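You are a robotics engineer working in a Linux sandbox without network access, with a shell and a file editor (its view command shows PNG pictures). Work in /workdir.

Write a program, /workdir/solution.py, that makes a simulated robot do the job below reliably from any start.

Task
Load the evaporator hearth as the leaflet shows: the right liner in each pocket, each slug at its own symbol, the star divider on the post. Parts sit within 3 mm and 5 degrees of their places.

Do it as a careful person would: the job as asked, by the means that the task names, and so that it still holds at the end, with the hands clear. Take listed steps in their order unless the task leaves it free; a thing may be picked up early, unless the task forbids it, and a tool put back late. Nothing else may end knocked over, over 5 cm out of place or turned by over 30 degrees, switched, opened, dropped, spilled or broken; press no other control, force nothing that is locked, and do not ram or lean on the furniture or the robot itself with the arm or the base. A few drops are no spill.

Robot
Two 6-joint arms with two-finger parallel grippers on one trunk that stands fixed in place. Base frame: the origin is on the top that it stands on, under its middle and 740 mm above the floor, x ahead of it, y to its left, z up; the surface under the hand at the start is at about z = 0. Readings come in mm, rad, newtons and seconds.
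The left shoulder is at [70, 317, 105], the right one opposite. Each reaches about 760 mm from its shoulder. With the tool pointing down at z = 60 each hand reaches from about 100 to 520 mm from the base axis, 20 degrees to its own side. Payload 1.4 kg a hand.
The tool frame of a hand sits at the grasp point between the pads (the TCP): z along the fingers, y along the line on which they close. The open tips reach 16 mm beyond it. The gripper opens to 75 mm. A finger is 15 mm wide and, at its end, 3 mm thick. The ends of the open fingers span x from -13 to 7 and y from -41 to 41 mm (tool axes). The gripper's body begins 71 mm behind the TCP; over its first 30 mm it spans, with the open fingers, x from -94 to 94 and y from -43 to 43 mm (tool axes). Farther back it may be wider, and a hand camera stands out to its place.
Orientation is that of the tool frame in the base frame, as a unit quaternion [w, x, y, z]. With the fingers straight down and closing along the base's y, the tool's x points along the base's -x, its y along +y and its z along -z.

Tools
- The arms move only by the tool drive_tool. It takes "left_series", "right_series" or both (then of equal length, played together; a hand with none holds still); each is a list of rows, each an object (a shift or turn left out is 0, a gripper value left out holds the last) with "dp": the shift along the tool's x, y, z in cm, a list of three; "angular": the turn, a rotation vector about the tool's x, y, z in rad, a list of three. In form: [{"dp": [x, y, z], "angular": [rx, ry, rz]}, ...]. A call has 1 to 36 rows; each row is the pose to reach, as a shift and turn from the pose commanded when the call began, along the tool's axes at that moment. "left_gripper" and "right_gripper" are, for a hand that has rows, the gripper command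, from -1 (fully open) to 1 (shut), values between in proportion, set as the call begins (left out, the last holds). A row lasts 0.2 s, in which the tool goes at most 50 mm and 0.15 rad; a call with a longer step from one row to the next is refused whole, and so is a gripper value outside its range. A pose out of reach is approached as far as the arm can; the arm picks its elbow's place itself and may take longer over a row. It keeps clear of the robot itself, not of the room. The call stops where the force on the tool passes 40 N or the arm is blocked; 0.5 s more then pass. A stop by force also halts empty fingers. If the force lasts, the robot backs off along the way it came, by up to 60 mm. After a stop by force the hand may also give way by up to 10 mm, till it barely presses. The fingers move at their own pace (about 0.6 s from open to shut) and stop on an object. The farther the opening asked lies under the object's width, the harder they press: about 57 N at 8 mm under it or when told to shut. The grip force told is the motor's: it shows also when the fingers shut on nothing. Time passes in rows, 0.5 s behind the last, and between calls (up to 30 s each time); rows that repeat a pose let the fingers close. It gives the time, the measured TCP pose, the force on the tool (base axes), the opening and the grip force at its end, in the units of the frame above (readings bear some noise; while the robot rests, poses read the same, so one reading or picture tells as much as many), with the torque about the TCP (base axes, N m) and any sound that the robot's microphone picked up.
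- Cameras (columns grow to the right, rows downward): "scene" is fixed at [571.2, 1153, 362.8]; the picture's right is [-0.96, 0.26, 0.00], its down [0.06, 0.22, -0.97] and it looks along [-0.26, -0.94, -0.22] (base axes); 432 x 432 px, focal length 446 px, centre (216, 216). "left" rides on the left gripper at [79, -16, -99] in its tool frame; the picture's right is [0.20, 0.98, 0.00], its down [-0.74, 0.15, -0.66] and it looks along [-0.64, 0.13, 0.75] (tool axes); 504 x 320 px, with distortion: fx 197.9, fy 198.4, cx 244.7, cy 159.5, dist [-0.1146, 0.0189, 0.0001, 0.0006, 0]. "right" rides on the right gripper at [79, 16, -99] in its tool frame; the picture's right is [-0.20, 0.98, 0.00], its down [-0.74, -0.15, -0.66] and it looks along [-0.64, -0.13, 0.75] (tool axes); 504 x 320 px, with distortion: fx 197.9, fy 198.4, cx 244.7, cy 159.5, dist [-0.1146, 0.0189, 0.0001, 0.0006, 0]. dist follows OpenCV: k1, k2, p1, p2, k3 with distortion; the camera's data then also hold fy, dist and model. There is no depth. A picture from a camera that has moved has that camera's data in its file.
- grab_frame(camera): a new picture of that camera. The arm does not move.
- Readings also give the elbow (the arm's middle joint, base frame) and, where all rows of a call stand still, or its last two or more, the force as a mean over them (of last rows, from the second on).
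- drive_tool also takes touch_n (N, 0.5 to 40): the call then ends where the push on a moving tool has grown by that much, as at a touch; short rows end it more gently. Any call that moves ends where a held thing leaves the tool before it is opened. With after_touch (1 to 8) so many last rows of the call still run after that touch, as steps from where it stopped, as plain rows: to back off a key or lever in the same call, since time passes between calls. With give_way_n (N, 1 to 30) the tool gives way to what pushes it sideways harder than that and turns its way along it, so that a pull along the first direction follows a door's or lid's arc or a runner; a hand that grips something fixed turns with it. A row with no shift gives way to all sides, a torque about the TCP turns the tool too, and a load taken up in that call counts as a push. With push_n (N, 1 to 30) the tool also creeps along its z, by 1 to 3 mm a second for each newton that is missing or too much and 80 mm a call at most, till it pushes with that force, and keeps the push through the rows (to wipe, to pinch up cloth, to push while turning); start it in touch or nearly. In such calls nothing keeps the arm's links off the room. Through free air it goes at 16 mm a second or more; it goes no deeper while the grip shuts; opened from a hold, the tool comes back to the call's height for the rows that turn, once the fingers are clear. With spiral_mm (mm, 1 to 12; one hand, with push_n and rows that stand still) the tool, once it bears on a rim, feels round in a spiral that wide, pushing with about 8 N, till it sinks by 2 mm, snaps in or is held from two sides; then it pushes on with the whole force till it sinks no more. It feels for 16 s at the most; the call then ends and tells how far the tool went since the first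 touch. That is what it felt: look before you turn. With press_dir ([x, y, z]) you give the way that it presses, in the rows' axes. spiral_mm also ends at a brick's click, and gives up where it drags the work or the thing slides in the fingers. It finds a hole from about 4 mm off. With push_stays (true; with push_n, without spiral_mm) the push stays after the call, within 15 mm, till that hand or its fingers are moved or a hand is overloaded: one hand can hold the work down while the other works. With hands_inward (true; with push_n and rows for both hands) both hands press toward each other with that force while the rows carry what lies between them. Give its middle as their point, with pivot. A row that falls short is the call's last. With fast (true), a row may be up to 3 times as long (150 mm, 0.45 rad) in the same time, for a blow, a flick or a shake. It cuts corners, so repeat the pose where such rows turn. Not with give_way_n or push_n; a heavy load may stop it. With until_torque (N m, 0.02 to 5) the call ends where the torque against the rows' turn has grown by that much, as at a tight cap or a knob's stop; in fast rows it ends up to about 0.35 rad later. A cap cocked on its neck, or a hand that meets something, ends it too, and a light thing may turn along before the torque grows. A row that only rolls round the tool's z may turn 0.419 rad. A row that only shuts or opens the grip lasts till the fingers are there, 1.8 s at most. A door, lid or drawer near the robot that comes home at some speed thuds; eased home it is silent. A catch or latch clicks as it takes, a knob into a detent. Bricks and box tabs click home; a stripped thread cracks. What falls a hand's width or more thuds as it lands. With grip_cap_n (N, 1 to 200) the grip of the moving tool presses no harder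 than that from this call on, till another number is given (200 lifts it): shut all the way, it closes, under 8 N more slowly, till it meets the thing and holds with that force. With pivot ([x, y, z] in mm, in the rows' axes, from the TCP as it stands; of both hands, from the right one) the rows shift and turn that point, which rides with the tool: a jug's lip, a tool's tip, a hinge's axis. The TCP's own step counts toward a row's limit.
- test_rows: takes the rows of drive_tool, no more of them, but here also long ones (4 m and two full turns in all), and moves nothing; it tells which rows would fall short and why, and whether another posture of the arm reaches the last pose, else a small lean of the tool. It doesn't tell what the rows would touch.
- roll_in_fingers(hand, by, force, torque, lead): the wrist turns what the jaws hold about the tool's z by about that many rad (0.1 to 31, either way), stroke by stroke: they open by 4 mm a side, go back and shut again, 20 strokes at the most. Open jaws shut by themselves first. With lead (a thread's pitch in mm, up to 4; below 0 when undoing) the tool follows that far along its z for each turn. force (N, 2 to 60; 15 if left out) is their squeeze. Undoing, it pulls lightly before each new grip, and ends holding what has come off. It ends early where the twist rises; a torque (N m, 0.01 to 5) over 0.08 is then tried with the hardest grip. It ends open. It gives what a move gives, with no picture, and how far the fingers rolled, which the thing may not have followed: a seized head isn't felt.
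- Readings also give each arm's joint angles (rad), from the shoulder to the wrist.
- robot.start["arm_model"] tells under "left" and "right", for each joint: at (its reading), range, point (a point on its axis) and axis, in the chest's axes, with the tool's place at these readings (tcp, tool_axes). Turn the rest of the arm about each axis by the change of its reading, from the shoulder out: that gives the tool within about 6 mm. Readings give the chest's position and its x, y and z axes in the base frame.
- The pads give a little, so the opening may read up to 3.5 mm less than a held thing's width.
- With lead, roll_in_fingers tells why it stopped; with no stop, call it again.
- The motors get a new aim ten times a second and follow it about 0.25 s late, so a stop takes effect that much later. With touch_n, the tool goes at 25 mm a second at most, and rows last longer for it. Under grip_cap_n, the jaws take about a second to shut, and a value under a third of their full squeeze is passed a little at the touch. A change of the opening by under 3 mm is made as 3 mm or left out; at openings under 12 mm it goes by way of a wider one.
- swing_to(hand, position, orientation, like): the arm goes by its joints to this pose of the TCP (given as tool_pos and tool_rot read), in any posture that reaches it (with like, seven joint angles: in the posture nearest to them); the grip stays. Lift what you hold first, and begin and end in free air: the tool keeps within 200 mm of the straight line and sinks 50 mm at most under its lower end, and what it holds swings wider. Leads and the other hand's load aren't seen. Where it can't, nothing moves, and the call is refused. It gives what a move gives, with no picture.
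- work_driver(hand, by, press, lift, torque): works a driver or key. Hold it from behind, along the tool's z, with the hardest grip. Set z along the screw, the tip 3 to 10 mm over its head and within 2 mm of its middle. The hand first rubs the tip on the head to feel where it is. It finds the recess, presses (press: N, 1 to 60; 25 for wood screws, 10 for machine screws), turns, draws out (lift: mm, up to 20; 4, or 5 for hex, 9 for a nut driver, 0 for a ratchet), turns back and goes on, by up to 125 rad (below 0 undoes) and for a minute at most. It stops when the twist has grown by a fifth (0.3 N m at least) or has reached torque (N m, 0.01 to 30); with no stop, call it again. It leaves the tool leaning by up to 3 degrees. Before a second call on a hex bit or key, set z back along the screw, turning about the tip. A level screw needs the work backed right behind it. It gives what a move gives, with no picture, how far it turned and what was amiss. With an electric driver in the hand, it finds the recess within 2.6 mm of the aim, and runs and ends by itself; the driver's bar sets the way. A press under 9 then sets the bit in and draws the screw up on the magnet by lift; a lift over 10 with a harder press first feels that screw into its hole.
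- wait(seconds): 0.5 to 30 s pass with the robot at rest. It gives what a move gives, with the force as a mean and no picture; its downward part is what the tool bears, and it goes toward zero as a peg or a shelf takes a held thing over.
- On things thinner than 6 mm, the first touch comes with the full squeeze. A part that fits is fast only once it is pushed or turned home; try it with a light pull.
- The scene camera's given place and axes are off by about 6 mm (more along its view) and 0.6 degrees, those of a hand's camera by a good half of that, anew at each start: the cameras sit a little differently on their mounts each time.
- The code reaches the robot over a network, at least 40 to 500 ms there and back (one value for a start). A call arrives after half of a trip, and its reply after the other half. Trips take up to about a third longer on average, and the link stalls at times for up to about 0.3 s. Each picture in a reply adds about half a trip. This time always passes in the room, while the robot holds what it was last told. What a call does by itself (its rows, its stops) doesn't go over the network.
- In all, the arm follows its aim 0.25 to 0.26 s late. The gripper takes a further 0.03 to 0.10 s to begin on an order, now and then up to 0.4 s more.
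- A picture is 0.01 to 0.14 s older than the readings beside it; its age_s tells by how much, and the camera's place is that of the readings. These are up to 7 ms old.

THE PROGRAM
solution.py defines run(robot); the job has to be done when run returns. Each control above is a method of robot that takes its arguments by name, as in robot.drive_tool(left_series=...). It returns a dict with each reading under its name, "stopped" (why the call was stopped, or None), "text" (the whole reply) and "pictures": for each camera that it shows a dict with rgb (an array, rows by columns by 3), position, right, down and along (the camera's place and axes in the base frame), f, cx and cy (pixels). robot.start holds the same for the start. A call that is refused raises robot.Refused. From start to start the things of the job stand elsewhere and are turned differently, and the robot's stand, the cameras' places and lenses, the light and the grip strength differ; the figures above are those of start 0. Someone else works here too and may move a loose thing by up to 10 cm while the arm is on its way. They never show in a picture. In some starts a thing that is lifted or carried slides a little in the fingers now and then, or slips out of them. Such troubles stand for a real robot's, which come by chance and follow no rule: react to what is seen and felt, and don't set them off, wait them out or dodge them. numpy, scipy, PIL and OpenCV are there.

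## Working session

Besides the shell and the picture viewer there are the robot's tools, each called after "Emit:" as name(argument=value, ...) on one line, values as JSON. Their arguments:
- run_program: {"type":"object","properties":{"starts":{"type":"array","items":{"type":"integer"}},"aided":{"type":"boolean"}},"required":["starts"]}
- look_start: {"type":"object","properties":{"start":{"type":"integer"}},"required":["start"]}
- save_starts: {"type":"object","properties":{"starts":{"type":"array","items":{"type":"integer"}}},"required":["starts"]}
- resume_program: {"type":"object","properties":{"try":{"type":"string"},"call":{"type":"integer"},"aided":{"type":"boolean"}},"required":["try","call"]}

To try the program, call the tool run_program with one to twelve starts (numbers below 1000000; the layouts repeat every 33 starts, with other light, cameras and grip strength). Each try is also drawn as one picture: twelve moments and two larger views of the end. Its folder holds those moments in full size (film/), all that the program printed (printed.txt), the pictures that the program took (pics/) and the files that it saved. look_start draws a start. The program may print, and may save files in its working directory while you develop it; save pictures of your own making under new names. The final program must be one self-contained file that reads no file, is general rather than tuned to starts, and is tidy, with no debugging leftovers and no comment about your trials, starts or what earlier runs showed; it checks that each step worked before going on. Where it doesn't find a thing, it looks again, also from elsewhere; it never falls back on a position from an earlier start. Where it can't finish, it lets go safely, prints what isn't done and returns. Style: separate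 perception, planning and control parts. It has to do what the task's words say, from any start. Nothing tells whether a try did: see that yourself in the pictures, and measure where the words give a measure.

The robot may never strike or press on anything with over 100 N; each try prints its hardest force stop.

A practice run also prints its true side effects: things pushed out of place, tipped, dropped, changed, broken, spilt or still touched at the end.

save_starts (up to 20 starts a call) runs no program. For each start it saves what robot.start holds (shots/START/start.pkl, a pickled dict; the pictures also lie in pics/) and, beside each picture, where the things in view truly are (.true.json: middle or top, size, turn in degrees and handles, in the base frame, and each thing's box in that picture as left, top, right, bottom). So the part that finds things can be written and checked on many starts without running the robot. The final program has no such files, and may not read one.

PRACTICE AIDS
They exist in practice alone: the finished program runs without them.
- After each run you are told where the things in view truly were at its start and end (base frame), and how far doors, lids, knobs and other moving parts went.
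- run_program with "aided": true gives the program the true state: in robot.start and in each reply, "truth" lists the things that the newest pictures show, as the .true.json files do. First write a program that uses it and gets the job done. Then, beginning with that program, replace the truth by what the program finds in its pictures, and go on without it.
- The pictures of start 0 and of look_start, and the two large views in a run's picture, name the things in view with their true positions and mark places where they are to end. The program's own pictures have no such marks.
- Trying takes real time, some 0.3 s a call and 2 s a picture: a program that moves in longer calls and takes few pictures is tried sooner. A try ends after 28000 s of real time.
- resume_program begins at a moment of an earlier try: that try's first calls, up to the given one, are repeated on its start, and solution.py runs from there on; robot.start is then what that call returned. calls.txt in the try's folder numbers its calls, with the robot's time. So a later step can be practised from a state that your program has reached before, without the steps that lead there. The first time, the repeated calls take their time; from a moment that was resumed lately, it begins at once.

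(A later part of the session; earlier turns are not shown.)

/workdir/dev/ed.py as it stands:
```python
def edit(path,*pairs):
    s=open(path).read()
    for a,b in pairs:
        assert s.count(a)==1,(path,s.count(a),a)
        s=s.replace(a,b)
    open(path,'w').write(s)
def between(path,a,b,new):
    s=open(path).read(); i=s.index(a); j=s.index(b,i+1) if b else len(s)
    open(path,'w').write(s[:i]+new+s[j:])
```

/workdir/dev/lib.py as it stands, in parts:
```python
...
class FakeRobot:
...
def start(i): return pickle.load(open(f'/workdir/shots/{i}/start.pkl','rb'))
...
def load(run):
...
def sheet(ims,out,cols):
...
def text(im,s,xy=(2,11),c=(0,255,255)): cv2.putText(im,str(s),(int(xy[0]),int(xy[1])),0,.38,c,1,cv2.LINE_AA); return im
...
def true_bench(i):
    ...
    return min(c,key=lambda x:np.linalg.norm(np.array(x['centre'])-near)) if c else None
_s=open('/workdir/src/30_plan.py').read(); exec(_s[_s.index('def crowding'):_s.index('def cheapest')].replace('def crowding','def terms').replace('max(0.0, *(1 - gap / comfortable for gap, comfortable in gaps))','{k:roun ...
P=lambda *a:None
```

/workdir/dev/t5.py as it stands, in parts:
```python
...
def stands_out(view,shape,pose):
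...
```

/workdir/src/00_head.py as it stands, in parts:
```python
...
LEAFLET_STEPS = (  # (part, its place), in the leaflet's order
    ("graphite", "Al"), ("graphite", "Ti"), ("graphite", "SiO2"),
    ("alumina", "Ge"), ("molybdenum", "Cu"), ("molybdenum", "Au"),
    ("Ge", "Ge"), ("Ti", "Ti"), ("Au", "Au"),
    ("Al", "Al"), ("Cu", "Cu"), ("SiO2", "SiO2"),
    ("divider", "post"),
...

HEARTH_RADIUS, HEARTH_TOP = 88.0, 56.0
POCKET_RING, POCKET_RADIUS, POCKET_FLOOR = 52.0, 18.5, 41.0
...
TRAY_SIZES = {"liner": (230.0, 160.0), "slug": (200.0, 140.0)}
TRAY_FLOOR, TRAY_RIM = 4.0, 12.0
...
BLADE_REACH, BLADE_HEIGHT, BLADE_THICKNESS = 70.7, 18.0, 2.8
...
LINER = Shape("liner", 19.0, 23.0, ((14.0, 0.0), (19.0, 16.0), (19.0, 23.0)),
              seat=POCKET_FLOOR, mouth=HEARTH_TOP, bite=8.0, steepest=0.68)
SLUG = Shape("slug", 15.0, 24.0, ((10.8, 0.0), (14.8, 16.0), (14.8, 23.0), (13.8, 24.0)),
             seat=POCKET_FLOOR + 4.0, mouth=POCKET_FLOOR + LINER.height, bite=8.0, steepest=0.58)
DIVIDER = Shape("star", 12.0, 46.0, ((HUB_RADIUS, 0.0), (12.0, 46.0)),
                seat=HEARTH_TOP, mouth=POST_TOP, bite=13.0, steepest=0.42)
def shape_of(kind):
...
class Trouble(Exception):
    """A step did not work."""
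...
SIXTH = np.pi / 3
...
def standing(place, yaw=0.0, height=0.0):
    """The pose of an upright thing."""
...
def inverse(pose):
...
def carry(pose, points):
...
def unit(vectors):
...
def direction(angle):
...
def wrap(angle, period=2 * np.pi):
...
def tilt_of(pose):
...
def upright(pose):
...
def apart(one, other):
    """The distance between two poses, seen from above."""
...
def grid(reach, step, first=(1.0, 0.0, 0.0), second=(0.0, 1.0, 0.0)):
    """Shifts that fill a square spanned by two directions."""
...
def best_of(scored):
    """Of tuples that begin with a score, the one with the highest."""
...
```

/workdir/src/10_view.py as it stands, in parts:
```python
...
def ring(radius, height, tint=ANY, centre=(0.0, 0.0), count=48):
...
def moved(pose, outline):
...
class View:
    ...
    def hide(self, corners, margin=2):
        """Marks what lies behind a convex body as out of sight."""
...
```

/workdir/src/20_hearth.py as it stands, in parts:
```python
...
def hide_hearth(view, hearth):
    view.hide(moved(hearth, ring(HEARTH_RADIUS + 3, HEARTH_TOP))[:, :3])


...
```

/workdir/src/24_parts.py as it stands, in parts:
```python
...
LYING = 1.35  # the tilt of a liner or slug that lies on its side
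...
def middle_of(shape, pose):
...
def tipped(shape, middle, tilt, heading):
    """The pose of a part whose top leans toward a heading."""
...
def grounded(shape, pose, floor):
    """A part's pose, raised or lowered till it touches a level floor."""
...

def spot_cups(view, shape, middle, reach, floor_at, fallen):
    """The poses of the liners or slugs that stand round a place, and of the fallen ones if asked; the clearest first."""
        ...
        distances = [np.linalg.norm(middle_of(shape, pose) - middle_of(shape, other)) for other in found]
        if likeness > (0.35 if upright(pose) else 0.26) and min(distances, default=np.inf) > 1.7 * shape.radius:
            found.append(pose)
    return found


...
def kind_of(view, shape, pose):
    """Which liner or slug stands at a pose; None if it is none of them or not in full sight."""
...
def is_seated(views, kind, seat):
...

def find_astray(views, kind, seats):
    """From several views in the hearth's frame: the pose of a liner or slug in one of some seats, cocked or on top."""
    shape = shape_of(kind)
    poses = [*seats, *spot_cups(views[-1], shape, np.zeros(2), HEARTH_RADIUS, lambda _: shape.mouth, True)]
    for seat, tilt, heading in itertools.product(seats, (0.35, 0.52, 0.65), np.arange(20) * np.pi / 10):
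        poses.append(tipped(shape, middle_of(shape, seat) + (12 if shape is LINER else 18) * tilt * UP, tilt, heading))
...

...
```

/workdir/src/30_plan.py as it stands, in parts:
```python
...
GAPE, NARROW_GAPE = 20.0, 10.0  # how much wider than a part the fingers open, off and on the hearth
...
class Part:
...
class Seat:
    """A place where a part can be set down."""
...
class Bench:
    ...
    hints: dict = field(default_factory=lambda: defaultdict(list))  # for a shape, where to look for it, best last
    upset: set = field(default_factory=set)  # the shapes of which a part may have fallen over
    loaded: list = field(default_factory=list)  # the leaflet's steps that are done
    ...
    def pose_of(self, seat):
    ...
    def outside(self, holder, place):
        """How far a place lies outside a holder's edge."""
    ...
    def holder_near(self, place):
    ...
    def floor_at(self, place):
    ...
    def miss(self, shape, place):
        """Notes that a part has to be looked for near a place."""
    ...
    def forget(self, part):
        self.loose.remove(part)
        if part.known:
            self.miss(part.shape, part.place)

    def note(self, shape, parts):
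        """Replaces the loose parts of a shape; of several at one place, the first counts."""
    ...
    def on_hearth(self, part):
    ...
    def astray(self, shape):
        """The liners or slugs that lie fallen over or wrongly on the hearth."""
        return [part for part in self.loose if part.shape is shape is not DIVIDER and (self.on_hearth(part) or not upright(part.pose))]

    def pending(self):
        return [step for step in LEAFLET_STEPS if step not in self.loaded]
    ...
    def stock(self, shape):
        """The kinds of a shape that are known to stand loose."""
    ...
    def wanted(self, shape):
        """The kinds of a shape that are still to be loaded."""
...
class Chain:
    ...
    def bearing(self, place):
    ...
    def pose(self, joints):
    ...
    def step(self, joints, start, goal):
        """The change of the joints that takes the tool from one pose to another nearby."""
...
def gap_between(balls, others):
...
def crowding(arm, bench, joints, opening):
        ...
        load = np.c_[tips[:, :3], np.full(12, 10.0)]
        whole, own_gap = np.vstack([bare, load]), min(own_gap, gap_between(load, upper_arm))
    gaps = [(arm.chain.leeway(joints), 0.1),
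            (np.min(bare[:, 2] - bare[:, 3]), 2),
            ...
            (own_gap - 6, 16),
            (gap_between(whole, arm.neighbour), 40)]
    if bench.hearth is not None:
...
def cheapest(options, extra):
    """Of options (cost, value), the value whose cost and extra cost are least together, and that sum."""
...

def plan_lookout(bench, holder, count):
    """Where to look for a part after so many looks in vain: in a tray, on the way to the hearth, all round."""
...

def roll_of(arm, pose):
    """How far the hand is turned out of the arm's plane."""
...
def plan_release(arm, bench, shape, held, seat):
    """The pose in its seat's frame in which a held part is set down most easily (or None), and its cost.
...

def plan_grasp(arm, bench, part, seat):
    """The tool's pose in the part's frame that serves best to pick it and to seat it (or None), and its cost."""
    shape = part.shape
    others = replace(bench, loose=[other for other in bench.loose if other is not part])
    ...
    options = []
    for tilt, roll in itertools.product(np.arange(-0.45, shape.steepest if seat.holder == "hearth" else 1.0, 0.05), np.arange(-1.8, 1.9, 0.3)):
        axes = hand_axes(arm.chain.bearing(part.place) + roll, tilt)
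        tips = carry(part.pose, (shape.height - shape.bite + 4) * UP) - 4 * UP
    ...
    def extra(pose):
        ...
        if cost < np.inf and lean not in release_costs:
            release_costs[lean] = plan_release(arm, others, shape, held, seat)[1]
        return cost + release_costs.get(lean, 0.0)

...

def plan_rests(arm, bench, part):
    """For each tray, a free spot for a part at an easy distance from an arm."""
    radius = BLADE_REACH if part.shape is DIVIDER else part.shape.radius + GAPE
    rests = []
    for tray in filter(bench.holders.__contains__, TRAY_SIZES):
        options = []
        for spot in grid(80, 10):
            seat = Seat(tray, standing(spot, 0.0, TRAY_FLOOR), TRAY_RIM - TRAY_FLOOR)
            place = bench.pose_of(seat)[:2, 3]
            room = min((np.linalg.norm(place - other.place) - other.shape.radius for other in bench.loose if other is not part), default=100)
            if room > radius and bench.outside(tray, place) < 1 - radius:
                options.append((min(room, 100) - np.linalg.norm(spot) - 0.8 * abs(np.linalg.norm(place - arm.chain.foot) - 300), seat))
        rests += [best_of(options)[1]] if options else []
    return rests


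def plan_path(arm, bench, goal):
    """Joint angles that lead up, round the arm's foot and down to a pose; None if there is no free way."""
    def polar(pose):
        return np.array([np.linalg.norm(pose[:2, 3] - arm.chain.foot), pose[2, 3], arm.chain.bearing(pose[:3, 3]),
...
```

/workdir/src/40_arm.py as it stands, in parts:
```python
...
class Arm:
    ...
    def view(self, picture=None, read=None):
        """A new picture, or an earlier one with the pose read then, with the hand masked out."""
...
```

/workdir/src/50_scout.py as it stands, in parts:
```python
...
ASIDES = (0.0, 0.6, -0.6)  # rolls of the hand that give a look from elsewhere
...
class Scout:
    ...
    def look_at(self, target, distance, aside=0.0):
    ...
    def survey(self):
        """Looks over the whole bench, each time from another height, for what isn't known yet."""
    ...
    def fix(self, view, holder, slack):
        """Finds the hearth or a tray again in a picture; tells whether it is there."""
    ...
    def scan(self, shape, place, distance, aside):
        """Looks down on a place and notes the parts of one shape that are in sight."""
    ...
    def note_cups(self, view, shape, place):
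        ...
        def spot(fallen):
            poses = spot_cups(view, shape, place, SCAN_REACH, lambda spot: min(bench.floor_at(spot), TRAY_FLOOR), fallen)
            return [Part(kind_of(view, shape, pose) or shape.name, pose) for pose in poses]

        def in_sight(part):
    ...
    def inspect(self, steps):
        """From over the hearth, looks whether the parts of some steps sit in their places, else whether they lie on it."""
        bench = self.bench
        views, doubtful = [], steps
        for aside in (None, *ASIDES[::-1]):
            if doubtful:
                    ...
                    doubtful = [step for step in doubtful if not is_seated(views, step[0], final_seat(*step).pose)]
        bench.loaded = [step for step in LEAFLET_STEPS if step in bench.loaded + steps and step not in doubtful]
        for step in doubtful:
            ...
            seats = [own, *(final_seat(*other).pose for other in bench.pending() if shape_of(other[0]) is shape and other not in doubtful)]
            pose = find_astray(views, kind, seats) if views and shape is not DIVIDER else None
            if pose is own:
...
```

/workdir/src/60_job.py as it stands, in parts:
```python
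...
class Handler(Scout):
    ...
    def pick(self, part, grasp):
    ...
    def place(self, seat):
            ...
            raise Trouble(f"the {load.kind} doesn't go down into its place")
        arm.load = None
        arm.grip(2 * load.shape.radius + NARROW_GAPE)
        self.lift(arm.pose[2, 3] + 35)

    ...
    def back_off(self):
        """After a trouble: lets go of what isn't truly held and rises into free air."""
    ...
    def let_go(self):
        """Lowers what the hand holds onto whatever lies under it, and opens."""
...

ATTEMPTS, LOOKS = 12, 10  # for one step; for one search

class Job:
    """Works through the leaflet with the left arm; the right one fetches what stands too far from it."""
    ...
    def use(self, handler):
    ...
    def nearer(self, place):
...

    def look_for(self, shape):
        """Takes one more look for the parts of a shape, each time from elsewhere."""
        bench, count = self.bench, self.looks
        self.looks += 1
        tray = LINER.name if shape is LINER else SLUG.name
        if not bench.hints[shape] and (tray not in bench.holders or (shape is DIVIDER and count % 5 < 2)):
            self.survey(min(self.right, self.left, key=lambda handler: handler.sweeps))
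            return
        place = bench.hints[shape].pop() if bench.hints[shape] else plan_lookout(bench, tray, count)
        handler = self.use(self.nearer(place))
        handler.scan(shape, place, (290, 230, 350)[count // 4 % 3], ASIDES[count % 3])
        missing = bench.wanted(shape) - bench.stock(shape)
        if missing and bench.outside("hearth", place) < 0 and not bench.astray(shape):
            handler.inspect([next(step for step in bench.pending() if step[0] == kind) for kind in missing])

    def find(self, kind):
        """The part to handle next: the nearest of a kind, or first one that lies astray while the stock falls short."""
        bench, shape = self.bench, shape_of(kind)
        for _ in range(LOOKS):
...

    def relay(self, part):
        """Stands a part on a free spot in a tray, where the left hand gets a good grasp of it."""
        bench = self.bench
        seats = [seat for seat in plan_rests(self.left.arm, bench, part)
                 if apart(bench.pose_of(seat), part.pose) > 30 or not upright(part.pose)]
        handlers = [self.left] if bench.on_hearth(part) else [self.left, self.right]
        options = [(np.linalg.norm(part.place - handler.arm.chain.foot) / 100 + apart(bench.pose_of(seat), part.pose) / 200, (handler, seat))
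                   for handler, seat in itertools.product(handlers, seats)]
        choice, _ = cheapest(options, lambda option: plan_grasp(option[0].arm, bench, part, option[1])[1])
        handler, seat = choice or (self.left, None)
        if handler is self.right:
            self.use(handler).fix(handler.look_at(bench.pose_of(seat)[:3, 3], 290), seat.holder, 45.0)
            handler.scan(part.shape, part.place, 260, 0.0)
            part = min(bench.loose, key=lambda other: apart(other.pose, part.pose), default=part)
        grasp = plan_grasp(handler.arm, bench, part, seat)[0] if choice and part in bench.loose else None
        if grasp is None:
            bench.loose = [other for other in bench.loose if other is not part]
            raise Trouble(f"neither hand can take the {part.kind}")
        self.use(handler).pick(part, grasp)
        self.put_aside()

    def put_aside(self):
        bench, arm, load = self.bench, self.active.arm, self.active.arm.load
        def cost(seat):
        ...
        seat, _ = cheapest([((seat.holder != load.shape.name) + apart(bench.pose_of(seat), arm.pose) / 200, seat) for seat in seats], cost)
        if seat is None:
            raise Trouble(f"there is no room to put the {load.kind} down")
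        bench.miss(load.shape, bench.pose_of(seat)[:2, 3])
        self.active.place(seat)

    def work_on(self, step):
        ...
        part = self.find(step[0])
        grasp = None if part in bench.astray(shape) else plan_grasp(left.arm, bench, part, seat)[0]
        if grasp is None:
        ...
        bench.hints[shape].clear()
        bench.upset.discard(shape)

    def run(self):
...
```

```bash
cd /workdir && cat > dev/q.py <<'E'
exec(open('/workdir/dev/lib.py').read())
R=pickle.load(open('/workdir/dev/t5.pkl','rb'))
G={'true up':[r for r in R if r['ok'] and r['ttilt']<30],'true fallen':[r for r in R if r['ok'] and r['ttilt']>=30],'phantom':[r for r in R if not r['ok']]}
for k,g in G.items():
    X=np.array([[r['l'],*r['so']] for r in g]); print(k,len(g)); print(np.percentile(X,[0,5,25,50,75,90,97,100],axis=0).T.round(3).tolist())
ims=[]
for r in G['true fallen'][:24]+sorted(G['phantom'],key=lambda r:-r['l']-r['so'][0])[:48]:
    im=cv2.resize(r['crop'],(120,120),interpolation=cv2.INTER_CUBIC); text(im,f"{'T' if r['ok'] else 'F'} {r['l']:.2f} {r['so'][0]:.2f} {r['so'][1]:.2f}"); text(im,f"{r['shape']} {r['tilt']:.1f} {r['kind']}",(2,116)); ims.append(im)
sheet(ims,'/workdir/view/a.png',12)
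E
python3 dev/q.py
```

```text
true up 420
[[0.319, 0.426, 0.533, 0.619, 0.69, 0.746, 0.784, 0.913], [0.029, 0.116, 0.208, 0.354, 0.496, 0.609, 0.671, 0.839], [0.055, 0.125, 0.205, 0.344, 0.492, 0.604, 0.671, 0.831], [0.167, 0.833, 1.0, 1.0, 1.0, 1.0, 1.0, 1.0]]
true fallen 17
[[0.387, 0.421, 0.531, 0.622, 0.724, 0.733, 0.744, 0.753], [0.076, 0.083, 0.159, 0.264, 0.398, 0.604, 0.637, 0.649], [0.079, 0.086, 0.236, 0.273, 0.353, 0.709, 0.724, 0.736], [0.229, 0.396, 1.0, 1.0, 1.0, 1.0, 1.0, 1.0]]
phantom 69
[[0.31, 0.312, 0.33, 0.362, 0.399, 0.482, 0.61, 0.883], [0.0, 0.002, 0.01, 0.022, 0.119, 0.44, 0.539, 0.629], [0.0, 0.002, 0.027, 0.049, 0.139, 0.455, 0.547, 0.605], [0.0, 0.092, 1.0, 1.0, 1.0, 1.0, 1.0, 1.0]]
```

View /workdir/view/a.png

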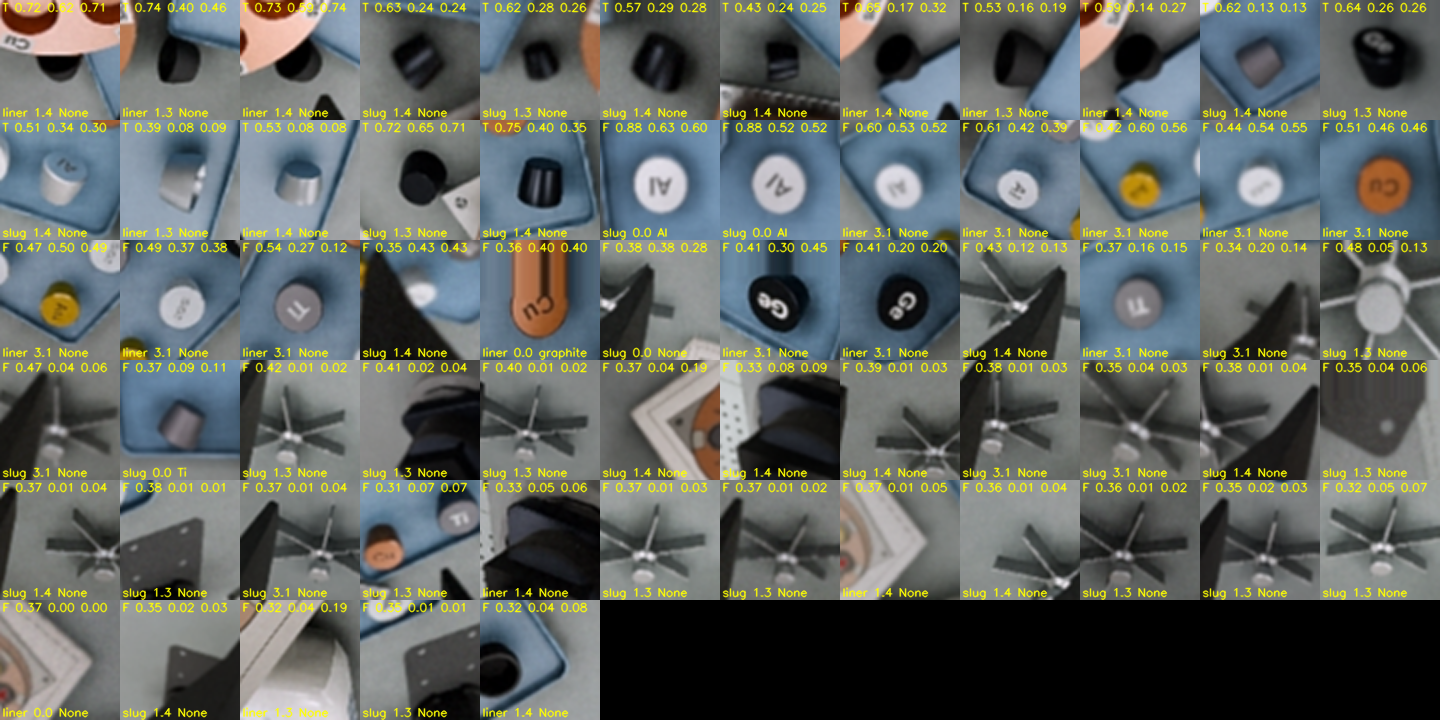

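```bash
cd /workdir && cat > dev/q.py <<'E'
import sys; sys.path.insert(0,'/workdir/dev')
from ed import *
edit('src/00_head.py',('HEARTH_RADIUS, HEARTH_TOP = 88.0, 56.0','HEARTH_RADIUS, HEARTH_TOP, PLINTH_WIDTH, PLINTH_TOP = 88.0, 56.0, 200.0, 12.0'))
edit('src/20_hearth.py',('''    view.hide(moved(hearth, ring(HEARTH_RADIUS + 3, HEARTH_TOP))[:, :3])
''','''    plinth = list(itertools.product(*[(-PLINTH_WIDTH / 2, PLINTH_WIDTH / 2)] * 2, (0.0, PLINTH_TOP)))
    view.hide(carry(hearth, np.vstack([plinth, ring(HEARTH_RADIUS + 3, HEARTH_TOP)[:, :3]])))
'''))
edit('src/24_parts.py',('''def spot_cups(view''','''def stands_out(view, shape, pose):
    """Whether the picture shows colours within a supposed part that don't go on round it."""
    middle = middle_of(shape, pose)
    plane = np.linalg.svd(unit(middle - view.eye)[None])[2][1:]
    radii = np.array([0.2, 0.45, 0.7, 1.55]) * shape.radius
    colours, seen = view.colours(middle + radii[:, None, None] * (direction(np.arange(96) * np.pi / 48) @ plane))
    within, around = colours[:3][seen[:3]], colours[3][seen[3]]
    return seen.any(1).all() and np.percentile(np.linalg.norm(within[:, None] - around, axis=2).min(1), 75) > 0.055


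def spot_cups(view'''),
('''        if likeness > (0.35 if upright(pose) else 0.26) and min(distances, default=np.inf) > 1.7 * shape.radius:
''','''        clear = likeness > 0.35 if upright(pose) else likeness > 0.29 and stands_out(view, shape, pose)
        if clear and min(distances, default=np.inf) > 1.7 * shape.radius:
'''),
('''def find_astray(views, kind, seats):
    """From several views in the hearth's frame: the pose of a liner or slug in one of some seats, cocked or on top."""
    shape = shape_of(kind)
    poses = [*seats, *spot_cups(views[-1], shape, np.zeros(2), HEARTH_RADIUS, lambda _: shape.mouth, True)]
''','''def find_astray(views, kind, seats, expected):
    """From several views in the hearth's frame: the pose of a liner or slug in one of some seats, cocked or on top.

    As an empty liner looks much like a full one, only the expected seats count without a clear sight of the part.
    """
    shape = shape_of(kind)
    poses = [*expected, *(seat for seat in seats if is_seated(views, kind, seat)),
             *spot_cups(views[-1], shape, np.zeros(2), HEARTH_RADIUS, lambda _: shape.mouth, True)]
'''))
edit('src/30_plan.py',
('''    upset: set =''','''    dead_ends: list = field(default_factory=list)  # places where a part seemed to lie astray but couldn't be taken
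    upset: set ='''),
('''        self.loose.remove(part)
        if part.known:
            self.miss(part.shape, part.place)
''','''        if part in self.astray(part.shape):
            self.dead_ends.append(part.place)
        self.loose.remove(part)
        self.miss(part.shape, part.place)

    def has_room_for(self, part):
        """Whether a part that seems to show on the bench can be there, or is only a likeness of something else."""
        if part.shape is LINER and "slug" in self.holders and self.outside("slug", part.place) < 0:
            return False
        return not self.on_hearth(part) and all(apart(other.pose, part.pose) > 0.8 * BLADE_REACH for other in self.loose if other.shape is DIVIDER)
'''),
('''        return [part for part in self.loose if part.shape is shape is not DIVIDER and (self.on_hearth(part) or not upright(part.pose))]
''','''        return [part for part in self.loose if part.shape is shape is not DIVIDER and (self.on_hearth(part) or not upright(part.pose))
                and all(np.linalg.norm(part.place - place) > shape.radius for place in self.dead_ends)]
'''),
('''        whole, own_gap = np.vstack([bare, load]), min(own_gap, gap_between(load, upper_arm))
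''','''        arms = np.vstack([upper_arm, arm.neighbour])
        whole, own_gap = np.vstack([bare, load]), min(own_gap, gap_between(load, arms[arms[:, 2] > 20]))  # it passes over the foot plates
'''),
('(gap_between(whole, arm.neighbour), 40)','(gap_between(bare, arm.neighbour), 40)'))
between('src/30_plan.py','def plan_lookout(','def roll_of','''def plan_search(bench, holder):
    """The places to look at for a part, in turn: a tray, the way from it to the hearth, all round."""
    tray, hearth = bench.holders[holder][:2, 3], bench.hearth[:2, 3]
    middle = (tray + hearth) / 2
    return [tray, tray, middle, hearth, *(middle + 270 * direction(np.arange(6) * SIXTH))]


''')
between('src/30_plan.py','def plan_rests(','def plan_path','''def plan_rests(arm, bench, part):
    """Some free spots for a part in the trays whose contents are known, at an easy distance from an arm."""
    radius = BLADE_REACH if part.shape is DIVIDER else part.shape.radius + GAPE
    rests = []
    for tray in filter(bench.holders.__contains__, ["liner"] if part.shape is LINER else TRAY_SIZES):
        options = []
        for spot in grid(80, 10):
            seat = Seat(tray, standing(spot, 0.0, TRAY_FLOOR), TRAY_RIM - TRAY_FLOOR)
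            place = bench.pose_of(seat)[:2, 3]
            room = min((np.linalg.norm(place - other.place) - other.shape.radius for other in bench.loose if other is not part), default=100)
            if room > radius and bench.outside(tray, place) < 1 - radius:
                options.append((min(room, 100) - np.linalg.norm(spot) - 0.8 * abs(np.linalg.norm(place - arm.chain.foot) - 300), seat))
        for _ in range(3):
            rests += [best_of(options)[1]] if options else []
            options = [(ease, seat) for ease, seat in options if apart(seat.pose, rests[-1].pose) > 35]
    return rests


''')
edit('src/50_scout.py',
('''            return [Part(kind_of(view, shape, pose) or shape.name, pose) for pose in poses]
''','''            return list(filter(bench.has_room_for, (Part(kind_of(view, shape, pose) or shape.name, pose) for pose in poses)))
'''),
('''        views, doubtful = [], steps
''','''        views, doubtful, believed = [], steps, bench.loaded
'''),
('if step in bench.loaded + steps and','if step in believed + steps and'),
('find_astray(views, kind, seats) if','find_astray(views, kind, seats, [own] if step in believed else []) if'))
between('src/60_job.py','    def look_for(','    def find(','''    def look_for(self, shape):
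        """Takes one more look for the parts of a shape, each time from elsewhere."""
        bench, count = self.bench, self.looks
        self.looks += 1
        tray = LINER.name if shape is LINER else SLUG.name
        if not bench.hints[shape]:
            if tray not in bench.holders or shape is DIVIDER:
                self.survey(min(self.right, self.left, key=lambda handler: handler.sweeps))
            bench.hints[shape][:0] = plan_search(bench, tray if tray in bench.holders else "hearth")[::-1]
            bench.dead_ends.clear()
        place = bench.hints[shape].pop()
        handler = self.use(self.nearer(place))
        handler.scan(shape, place, (290, 230, 350)[count // 4 % 3], ASIDES[count % 3])
        missing = bench.wanted(shape) - bench.stock(shape)
        if missing and shape in bench.upset and bench.outside("hearth", place) < 0 and not bench.astray(shape):
            handler.inspect([next(step for step in bench.pending() if step[0] == kind) for kind in missing])

''')
E
python3 dev/q.py; cat dev/p1.py
```

```text
exec(open('/workdir/dev/lib.py').read())
def desc(A,b,part,seat):
    t=time.time(); g,cost=plan_grasp(A,b,part,seat)
    if g is None: return None,'None %.0fs'%(time.time()-t)
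    pose=part.pose@g; o=replace(b,loose=[p for p in b.loose if p is not part]); c=max(crowding(A,o,A.joints_for(p),2*part.shape.radius+GAPE) for p in (pose,shifted(pose,HOVER*UP)))
    rel,rc=plan_release(A,o,part.shape,inverse(g),seat)
    up=shifted(pose,30*UP); at(A,dict(read=up,opening=2*part.shape.radius,joints=A.joints_for(up))); A.load=Part(part.kind,inverse(g))
    path=plan_path(A,o,shifted(b.pose_of(seat)@rel@g,HOVER*UP)); A.load=None
    return (c,rc if path else 9,np.degrees(np.arctan2(-pose[2,0],-pose[2,2]))),'t%.0f r%.0f c%.2f rc%.1f'%(np.degrees(np.arctan2(-pose[2,0],-pose[2,2])),np.degrees(roll_of(A,pose)),c,rc)+(' %.0fs'%(time.time()-t) if time.time()-t>4 else '')+('' if path else ' NOPATH')+(' slant%.0f'%np.degrees(tilt_of(rel)) if tilt_of(rel)>.01 else '')
def one(i):
    b=true_bench(i); J=Job(FakeRobot(start(i))); out=[]
    for kind,place in LEAFLET_STEPS:
        ps=[p for p in b.loose if p.kind==kind]
        if not ps: continue
        part=min(ps,key=lambda p:np.linalg.norm(p.pose[:2,3]-J.left.arm.chain.foot))
        r,s=desc(J.left.arm,b,part,final_seat(kind,place))
        if r is None:
            for seat in plan_rests(J.left.arm,b,part): s+=f' {seat.holder} R '+desc(J.right.arm,b,part,seat)[1]+' L '+desc(J.left.arm,b,part,seat)[1]
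        if r is None or r[0]>.5 or r[1]>.9: out.append(f'{kind[:4]}>{place} {s}')
        b.loose.remove(part)
    return f'{i} '+' | '.join(out) if out else None
if __name__=='__main__':
    import multiprocessing as mp
    with mp.Pool(2) as p: print(*filter(None,p.map(one,[int(a) for a in sys.argv[1:]],1)),sep='\n')
```

```bash
cd /workdir && cat > dev/q.py <<'E'
import sys; sys.path.insert(0,'/workdir/dev')
from ed import *
between('src/30_plan.py','    def has_room_for(','    def note(','''    def has_room_for(self, part):
        """Whether a part that seems to show on the bench can be there, or is only the likeness of something else."""
        if self.floor_at(part.place) == 0:
            return all(apart(other.pose, part.pose) > 0.8 * BLADE_REACH for other in self.loose if other.shape is DIVIDER)
        return self.holder_near(part.place) in ("liner", part.shape.name)

''')
edit('src/60_job.py',('''        if not bench.hints[shape]:
            if tray not in bench.holders or shape is DIVIDER:
                self.survey(min(self.right, self.left, key=lambda handler: handler.sweeps))
            bench.hints[shape][:0] = plan_search(bench, tray if tray in bench.holders else "hearth")[::-1]
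            bench.dead_ends.clear()
''','''        anew = not bench.hints[shape] or tray not in bench.holders
        if tray not in bench.holders or (anew and shape is DIVIDER):
            bench.hints[shape].clear()
            self.survey(min(self.right, self.left, key=lambda handler: handler.sweeps))
        if tray not in bench.holders:
            raise Trouble(f"the {tray} tray isn't in sight")
        if anew:
            bench.hints[shape][:0] = plan_search(bench, tray)[::-1]
            bench.dead_ends.clear()
'''),
('''        if grasp is None:
            bench.loose = [other for other in bench.loose if other is not part]
            raise''','''        if grasp is None:
            if part in bench.loose:
                bench.forget(part)
            raise'''),
('''        if seat is None:
            raise Trouble(f"there is no room to put the {load.kind} down")
''','''        if seat is None:
            if bench.floor_at(arm.pose[:2, 3]) == 0:
                self.active.let_go()
            raise Trouble(f"there is no room to put the {load.kind} down")
'''),
('''        arm.load = None
        self.back_off()
''','''        self.bench.miss(arm.load.shape, body.mean(0)[:2])
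        arm.load = None
        self.back_off()
'''),
('''        bench.upset.discard(shape)
''','''        bench.dead_ends.clear()
        bench.upset.discard(shape)
'''),
('ATTEMPTS, LOOKS = 12, 10','ATTEMPTS, LOOKS = 16, 10'))
E
python3 dev/q.py; cat > dev/p2.py <<'E'
exec(open('/workdir/dev/lib.py').read())
def one(k):
    rng=np.random.default_rng(k); i=int(rng.integers(33)); b=true_bench(i); J=Job(FakeRobot(start(i)))
    if len(b.holders)<3: return
    n=int(rng.integers(12))
    for kind,place in LEAFLET_STEPS[:n+1]:
        ps=[p for p in b.loose if p.kind==kind]
        if not ps: return
        part=min(ps,key=lambda p:np.linalg.norm(p.pose[:2,3]-J.left.arm.chain.foot)); b.loose.remove(part)
    if n<6: b.loose=[p for p in b.loose if p.shape is not SLUG]
    while 1:
        m=part.place+rng.normal(size=2)*30+(rng.random()<.4)*rng.random()*(b.hearth[:2,3]-part.place)
        if b.outside('hearth',m)>25 and all(np.linalg.norm(m-p.place)>2*part.shape.radius for p in b.loose) and abs(b.outside(part.shape.name,m))>12: break
    part.pose=grounded(part.shape,tipped(part.shape,np.r_[m,20],LYING if rng.random()<.9 else np.pi,rng.uniform(0,6.28)),b.floor_at(m)); b.loose.append(part)
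    t=time.time(); seats=plan_rests(J.left.arm,b,part)
    options=[(np.linalg.norm(part.place-h.arm.chain.foot)/100+apart(b.pose_of(s),part.pose)/200,(h,s)) for h in (J.left,J.right) for s in seats]
    ch,c=cheapest(options,lambda o:plan_grasp(o[0].arm,b,part,o[1])[1])
    sl=-1
    if ch:
        g=plan_grasp(ch[0].arm,b,part,ch[1])[0]; r=plan_release(ch[0].arm,replace(b,loose=b.loose[:-1]),part.shape,inverse(g),ch[1])[0]; sl=-2 if r is None else np.degrees(tilt_of(r))
    return (k,i,part.shape.name,round(tilt_of(part.pose),1),ch is not None,round(sl),round(b.outside('hearth',m)),round(min([np.linalg.norm(m-p.place) for p in b.loose[:-1]]+[999])),round(np.linalg.norm(m-J.left.arm.chain.foot)),round(np.degrees(wrap(np.arctan2(*part.pose[1::-1,2])-J.left.arm.chain.bearing(m)))),round(time.time()-t))
import multiprocessing as mp
with mp.Pool(2) as p: R=list(filter(None,p.map(one,range(int(sys.argv[1])),1)))
print(len(R),'ok',sum(r[4] for r in R),'slants',sorted(r[5] for r in R if r[4]),'time',sorted(r[-1] for r in R)[::5])
for r in R:
    if not r[4] or r[5]>36: print(*r)
E
OMP_NUM_THREADS=1 timeout 570 python3 dev/p2.py 70
```

```text
(no output)
```

```bash
cd /workdir && cat > dev/q.py <<'E'
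import sys; sys.path.insert(0,'/workdir/dev')
from ed import *
edit('src/30_plan.py',('''def plan_grasp(arm, bench, part, seat):
    """The tool's pose in the part's frame that serves best to pick it and to seat it (or None), and its cost."""
''','''def plan_grasp(arm, bench, part, seats):
    """The tool's pose in a part's frame that serves best to take it to one of some seats (or None), and its cost."""
'''),
('''    for tilt, roll in itertools.product(np.arange(-0.45, shape.steepest if seat.holder == "hearth" else 1.0, 0.05), np.arange(-1.8, 1.9, 0.3)):
''','''    steepest = shape.steepest if any(seat.holder == "hearth" for seat in seats) else 1.0
    for tilt, roll in itertools.product(np.arange(-0.45, steepest, 0.05 if upright(part.pose) else 0.1), np.arange(-1.8, 1.9, 0.3)):
'''),
('''            release_costs[lean] = plan_release(arm, others, shape, held, seat)[1]
''','''            costs = (plan_release(arm, others, shape, held, seat)[1] for seat in seats)
            release_costs[lean] = next(filter(np.isfinite, costs), np.inf)
'''),
('''    return rests
''','''    return sorted(rests, key=lambda seat: seat.holder != "slug")
'''))
between('src/60_job.py','    def relay(','    def put_aside(','''    def relay(self, part):
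        """Stands a part on a free spot in a tray, where the left hand gets a good grasp of it."""
        bench = self.bench
        seats = [seat for seat in plan_rests(self.left.arm, bench, part)
                 if apart(bench.pose_of(seat), part.pose) > 30 or not upright(part.pose)]
        handlers = [self.left] if bench.on_hearth(part) else [self.left, self.right]
        handler, _ = cheapest([(np.linalg.norm(part.place - handler.arm.chain.foot) / 100, handler) for handler in handlers],
                              lambda handler: plan_grasp(handler.arm, bench, part, seats)[1])
        if handler is self.right:
            self.use(handler).fix(handler.look_at(bench.pose_of(seats[0])[:3, 3], 290), seats[0].holder, 45.0)
            handler.scan(part.shape, part.place, 260, 0.0)
            part = min(bench.loose, key=lambda other: apart(other.pose, part.pose), default=part)
        if part not in bench.loose:
            raise Trouble(f"the {part.kind} isn't where it was")
        grasp = handler and plan_grasp(handler.arm, bench, part, seats)[0]
        if grasp is None:
            bench.forget(part)
            raise Trouble(f"neither hand can take the {part.kind}")
        self.use(handler).pick(part, grasp)
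        self.put_aside()

''')
edit('src/60_job.py',('plan_grasp(left.arm, bench, part, seat)[0]','plan_grasp(left.arm, bench, part, [seat])[0]'))
edit('dev/p1.py',('plan_grasp(A,b,part,seat)','plan_grasp(A,b,part,[seat])'))
between('dev/p2.py','    options=[','    return (k,i','''    h,c=cheapest([(np.linalg.norm(part.place-h.arm.chain.foot)/100,h) for h in (J.left,J.right)],lambda h:plan_grasp(h.arm,b,part,seats)[1]); ch=h
    sl=-1
    if h:
        g=plan_grasp(h.arm,b,part,seats)[0]; r=min((plan_release(h.arm,replace(b,loose=b.loose[:-1]),part.shape,inverse(g),s) for s in seats),key=lambda x:x[1])[0]; sl=-2 if r is None else np.degrees(tilt_of(r))
''')
E
python3 dev/q.py; time OMP_NUM_THREADS=1 timeout 570 python3 dev/p2.py 30
```

```text
25 ok 22 slants [0, 0, 0, 0, 0, 0, 0, 0, 0, 0, 0, 0, 7, 14, 14, 21, 27, 41, 41, 83, 83, 103] time [0, 3, 5, 7, 11]
6 14 slug 1.4 True 41 30 76 252 104 7
9 13 slug 3.1 True 83 79 43 269 -1 17
11 4 liner 3.1 True 103 210 53 498 9 17
13 29 slug 3.1 False -1 188 152 92 -69 3
16 17 slug 1.4 False -1 113 42 399 119 0
22 25 liner 3.1 True 83 169 92 389 -76 10
24 12 liner 1.4 False -1 28 93 374 -44 0
25 16 liner 1.4 True 41 194 59 474 -21 2
real	1m25.124s
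user	2m43.303s
sys	0m0.137s
```

```bash
cd /workdir && cat src/*.py dev/trace.py > solution.py && python3 -c "import solution" && python3 -m pyflakes solution.py 2>&1 | grep -v "'P'" | head; df -h /workdir | tail -1; du -sh runs
```

```text
python3.13: No module named pyflakes
/dev/vda        252G  5.6G   76G   7% /
3.6G	runs
```

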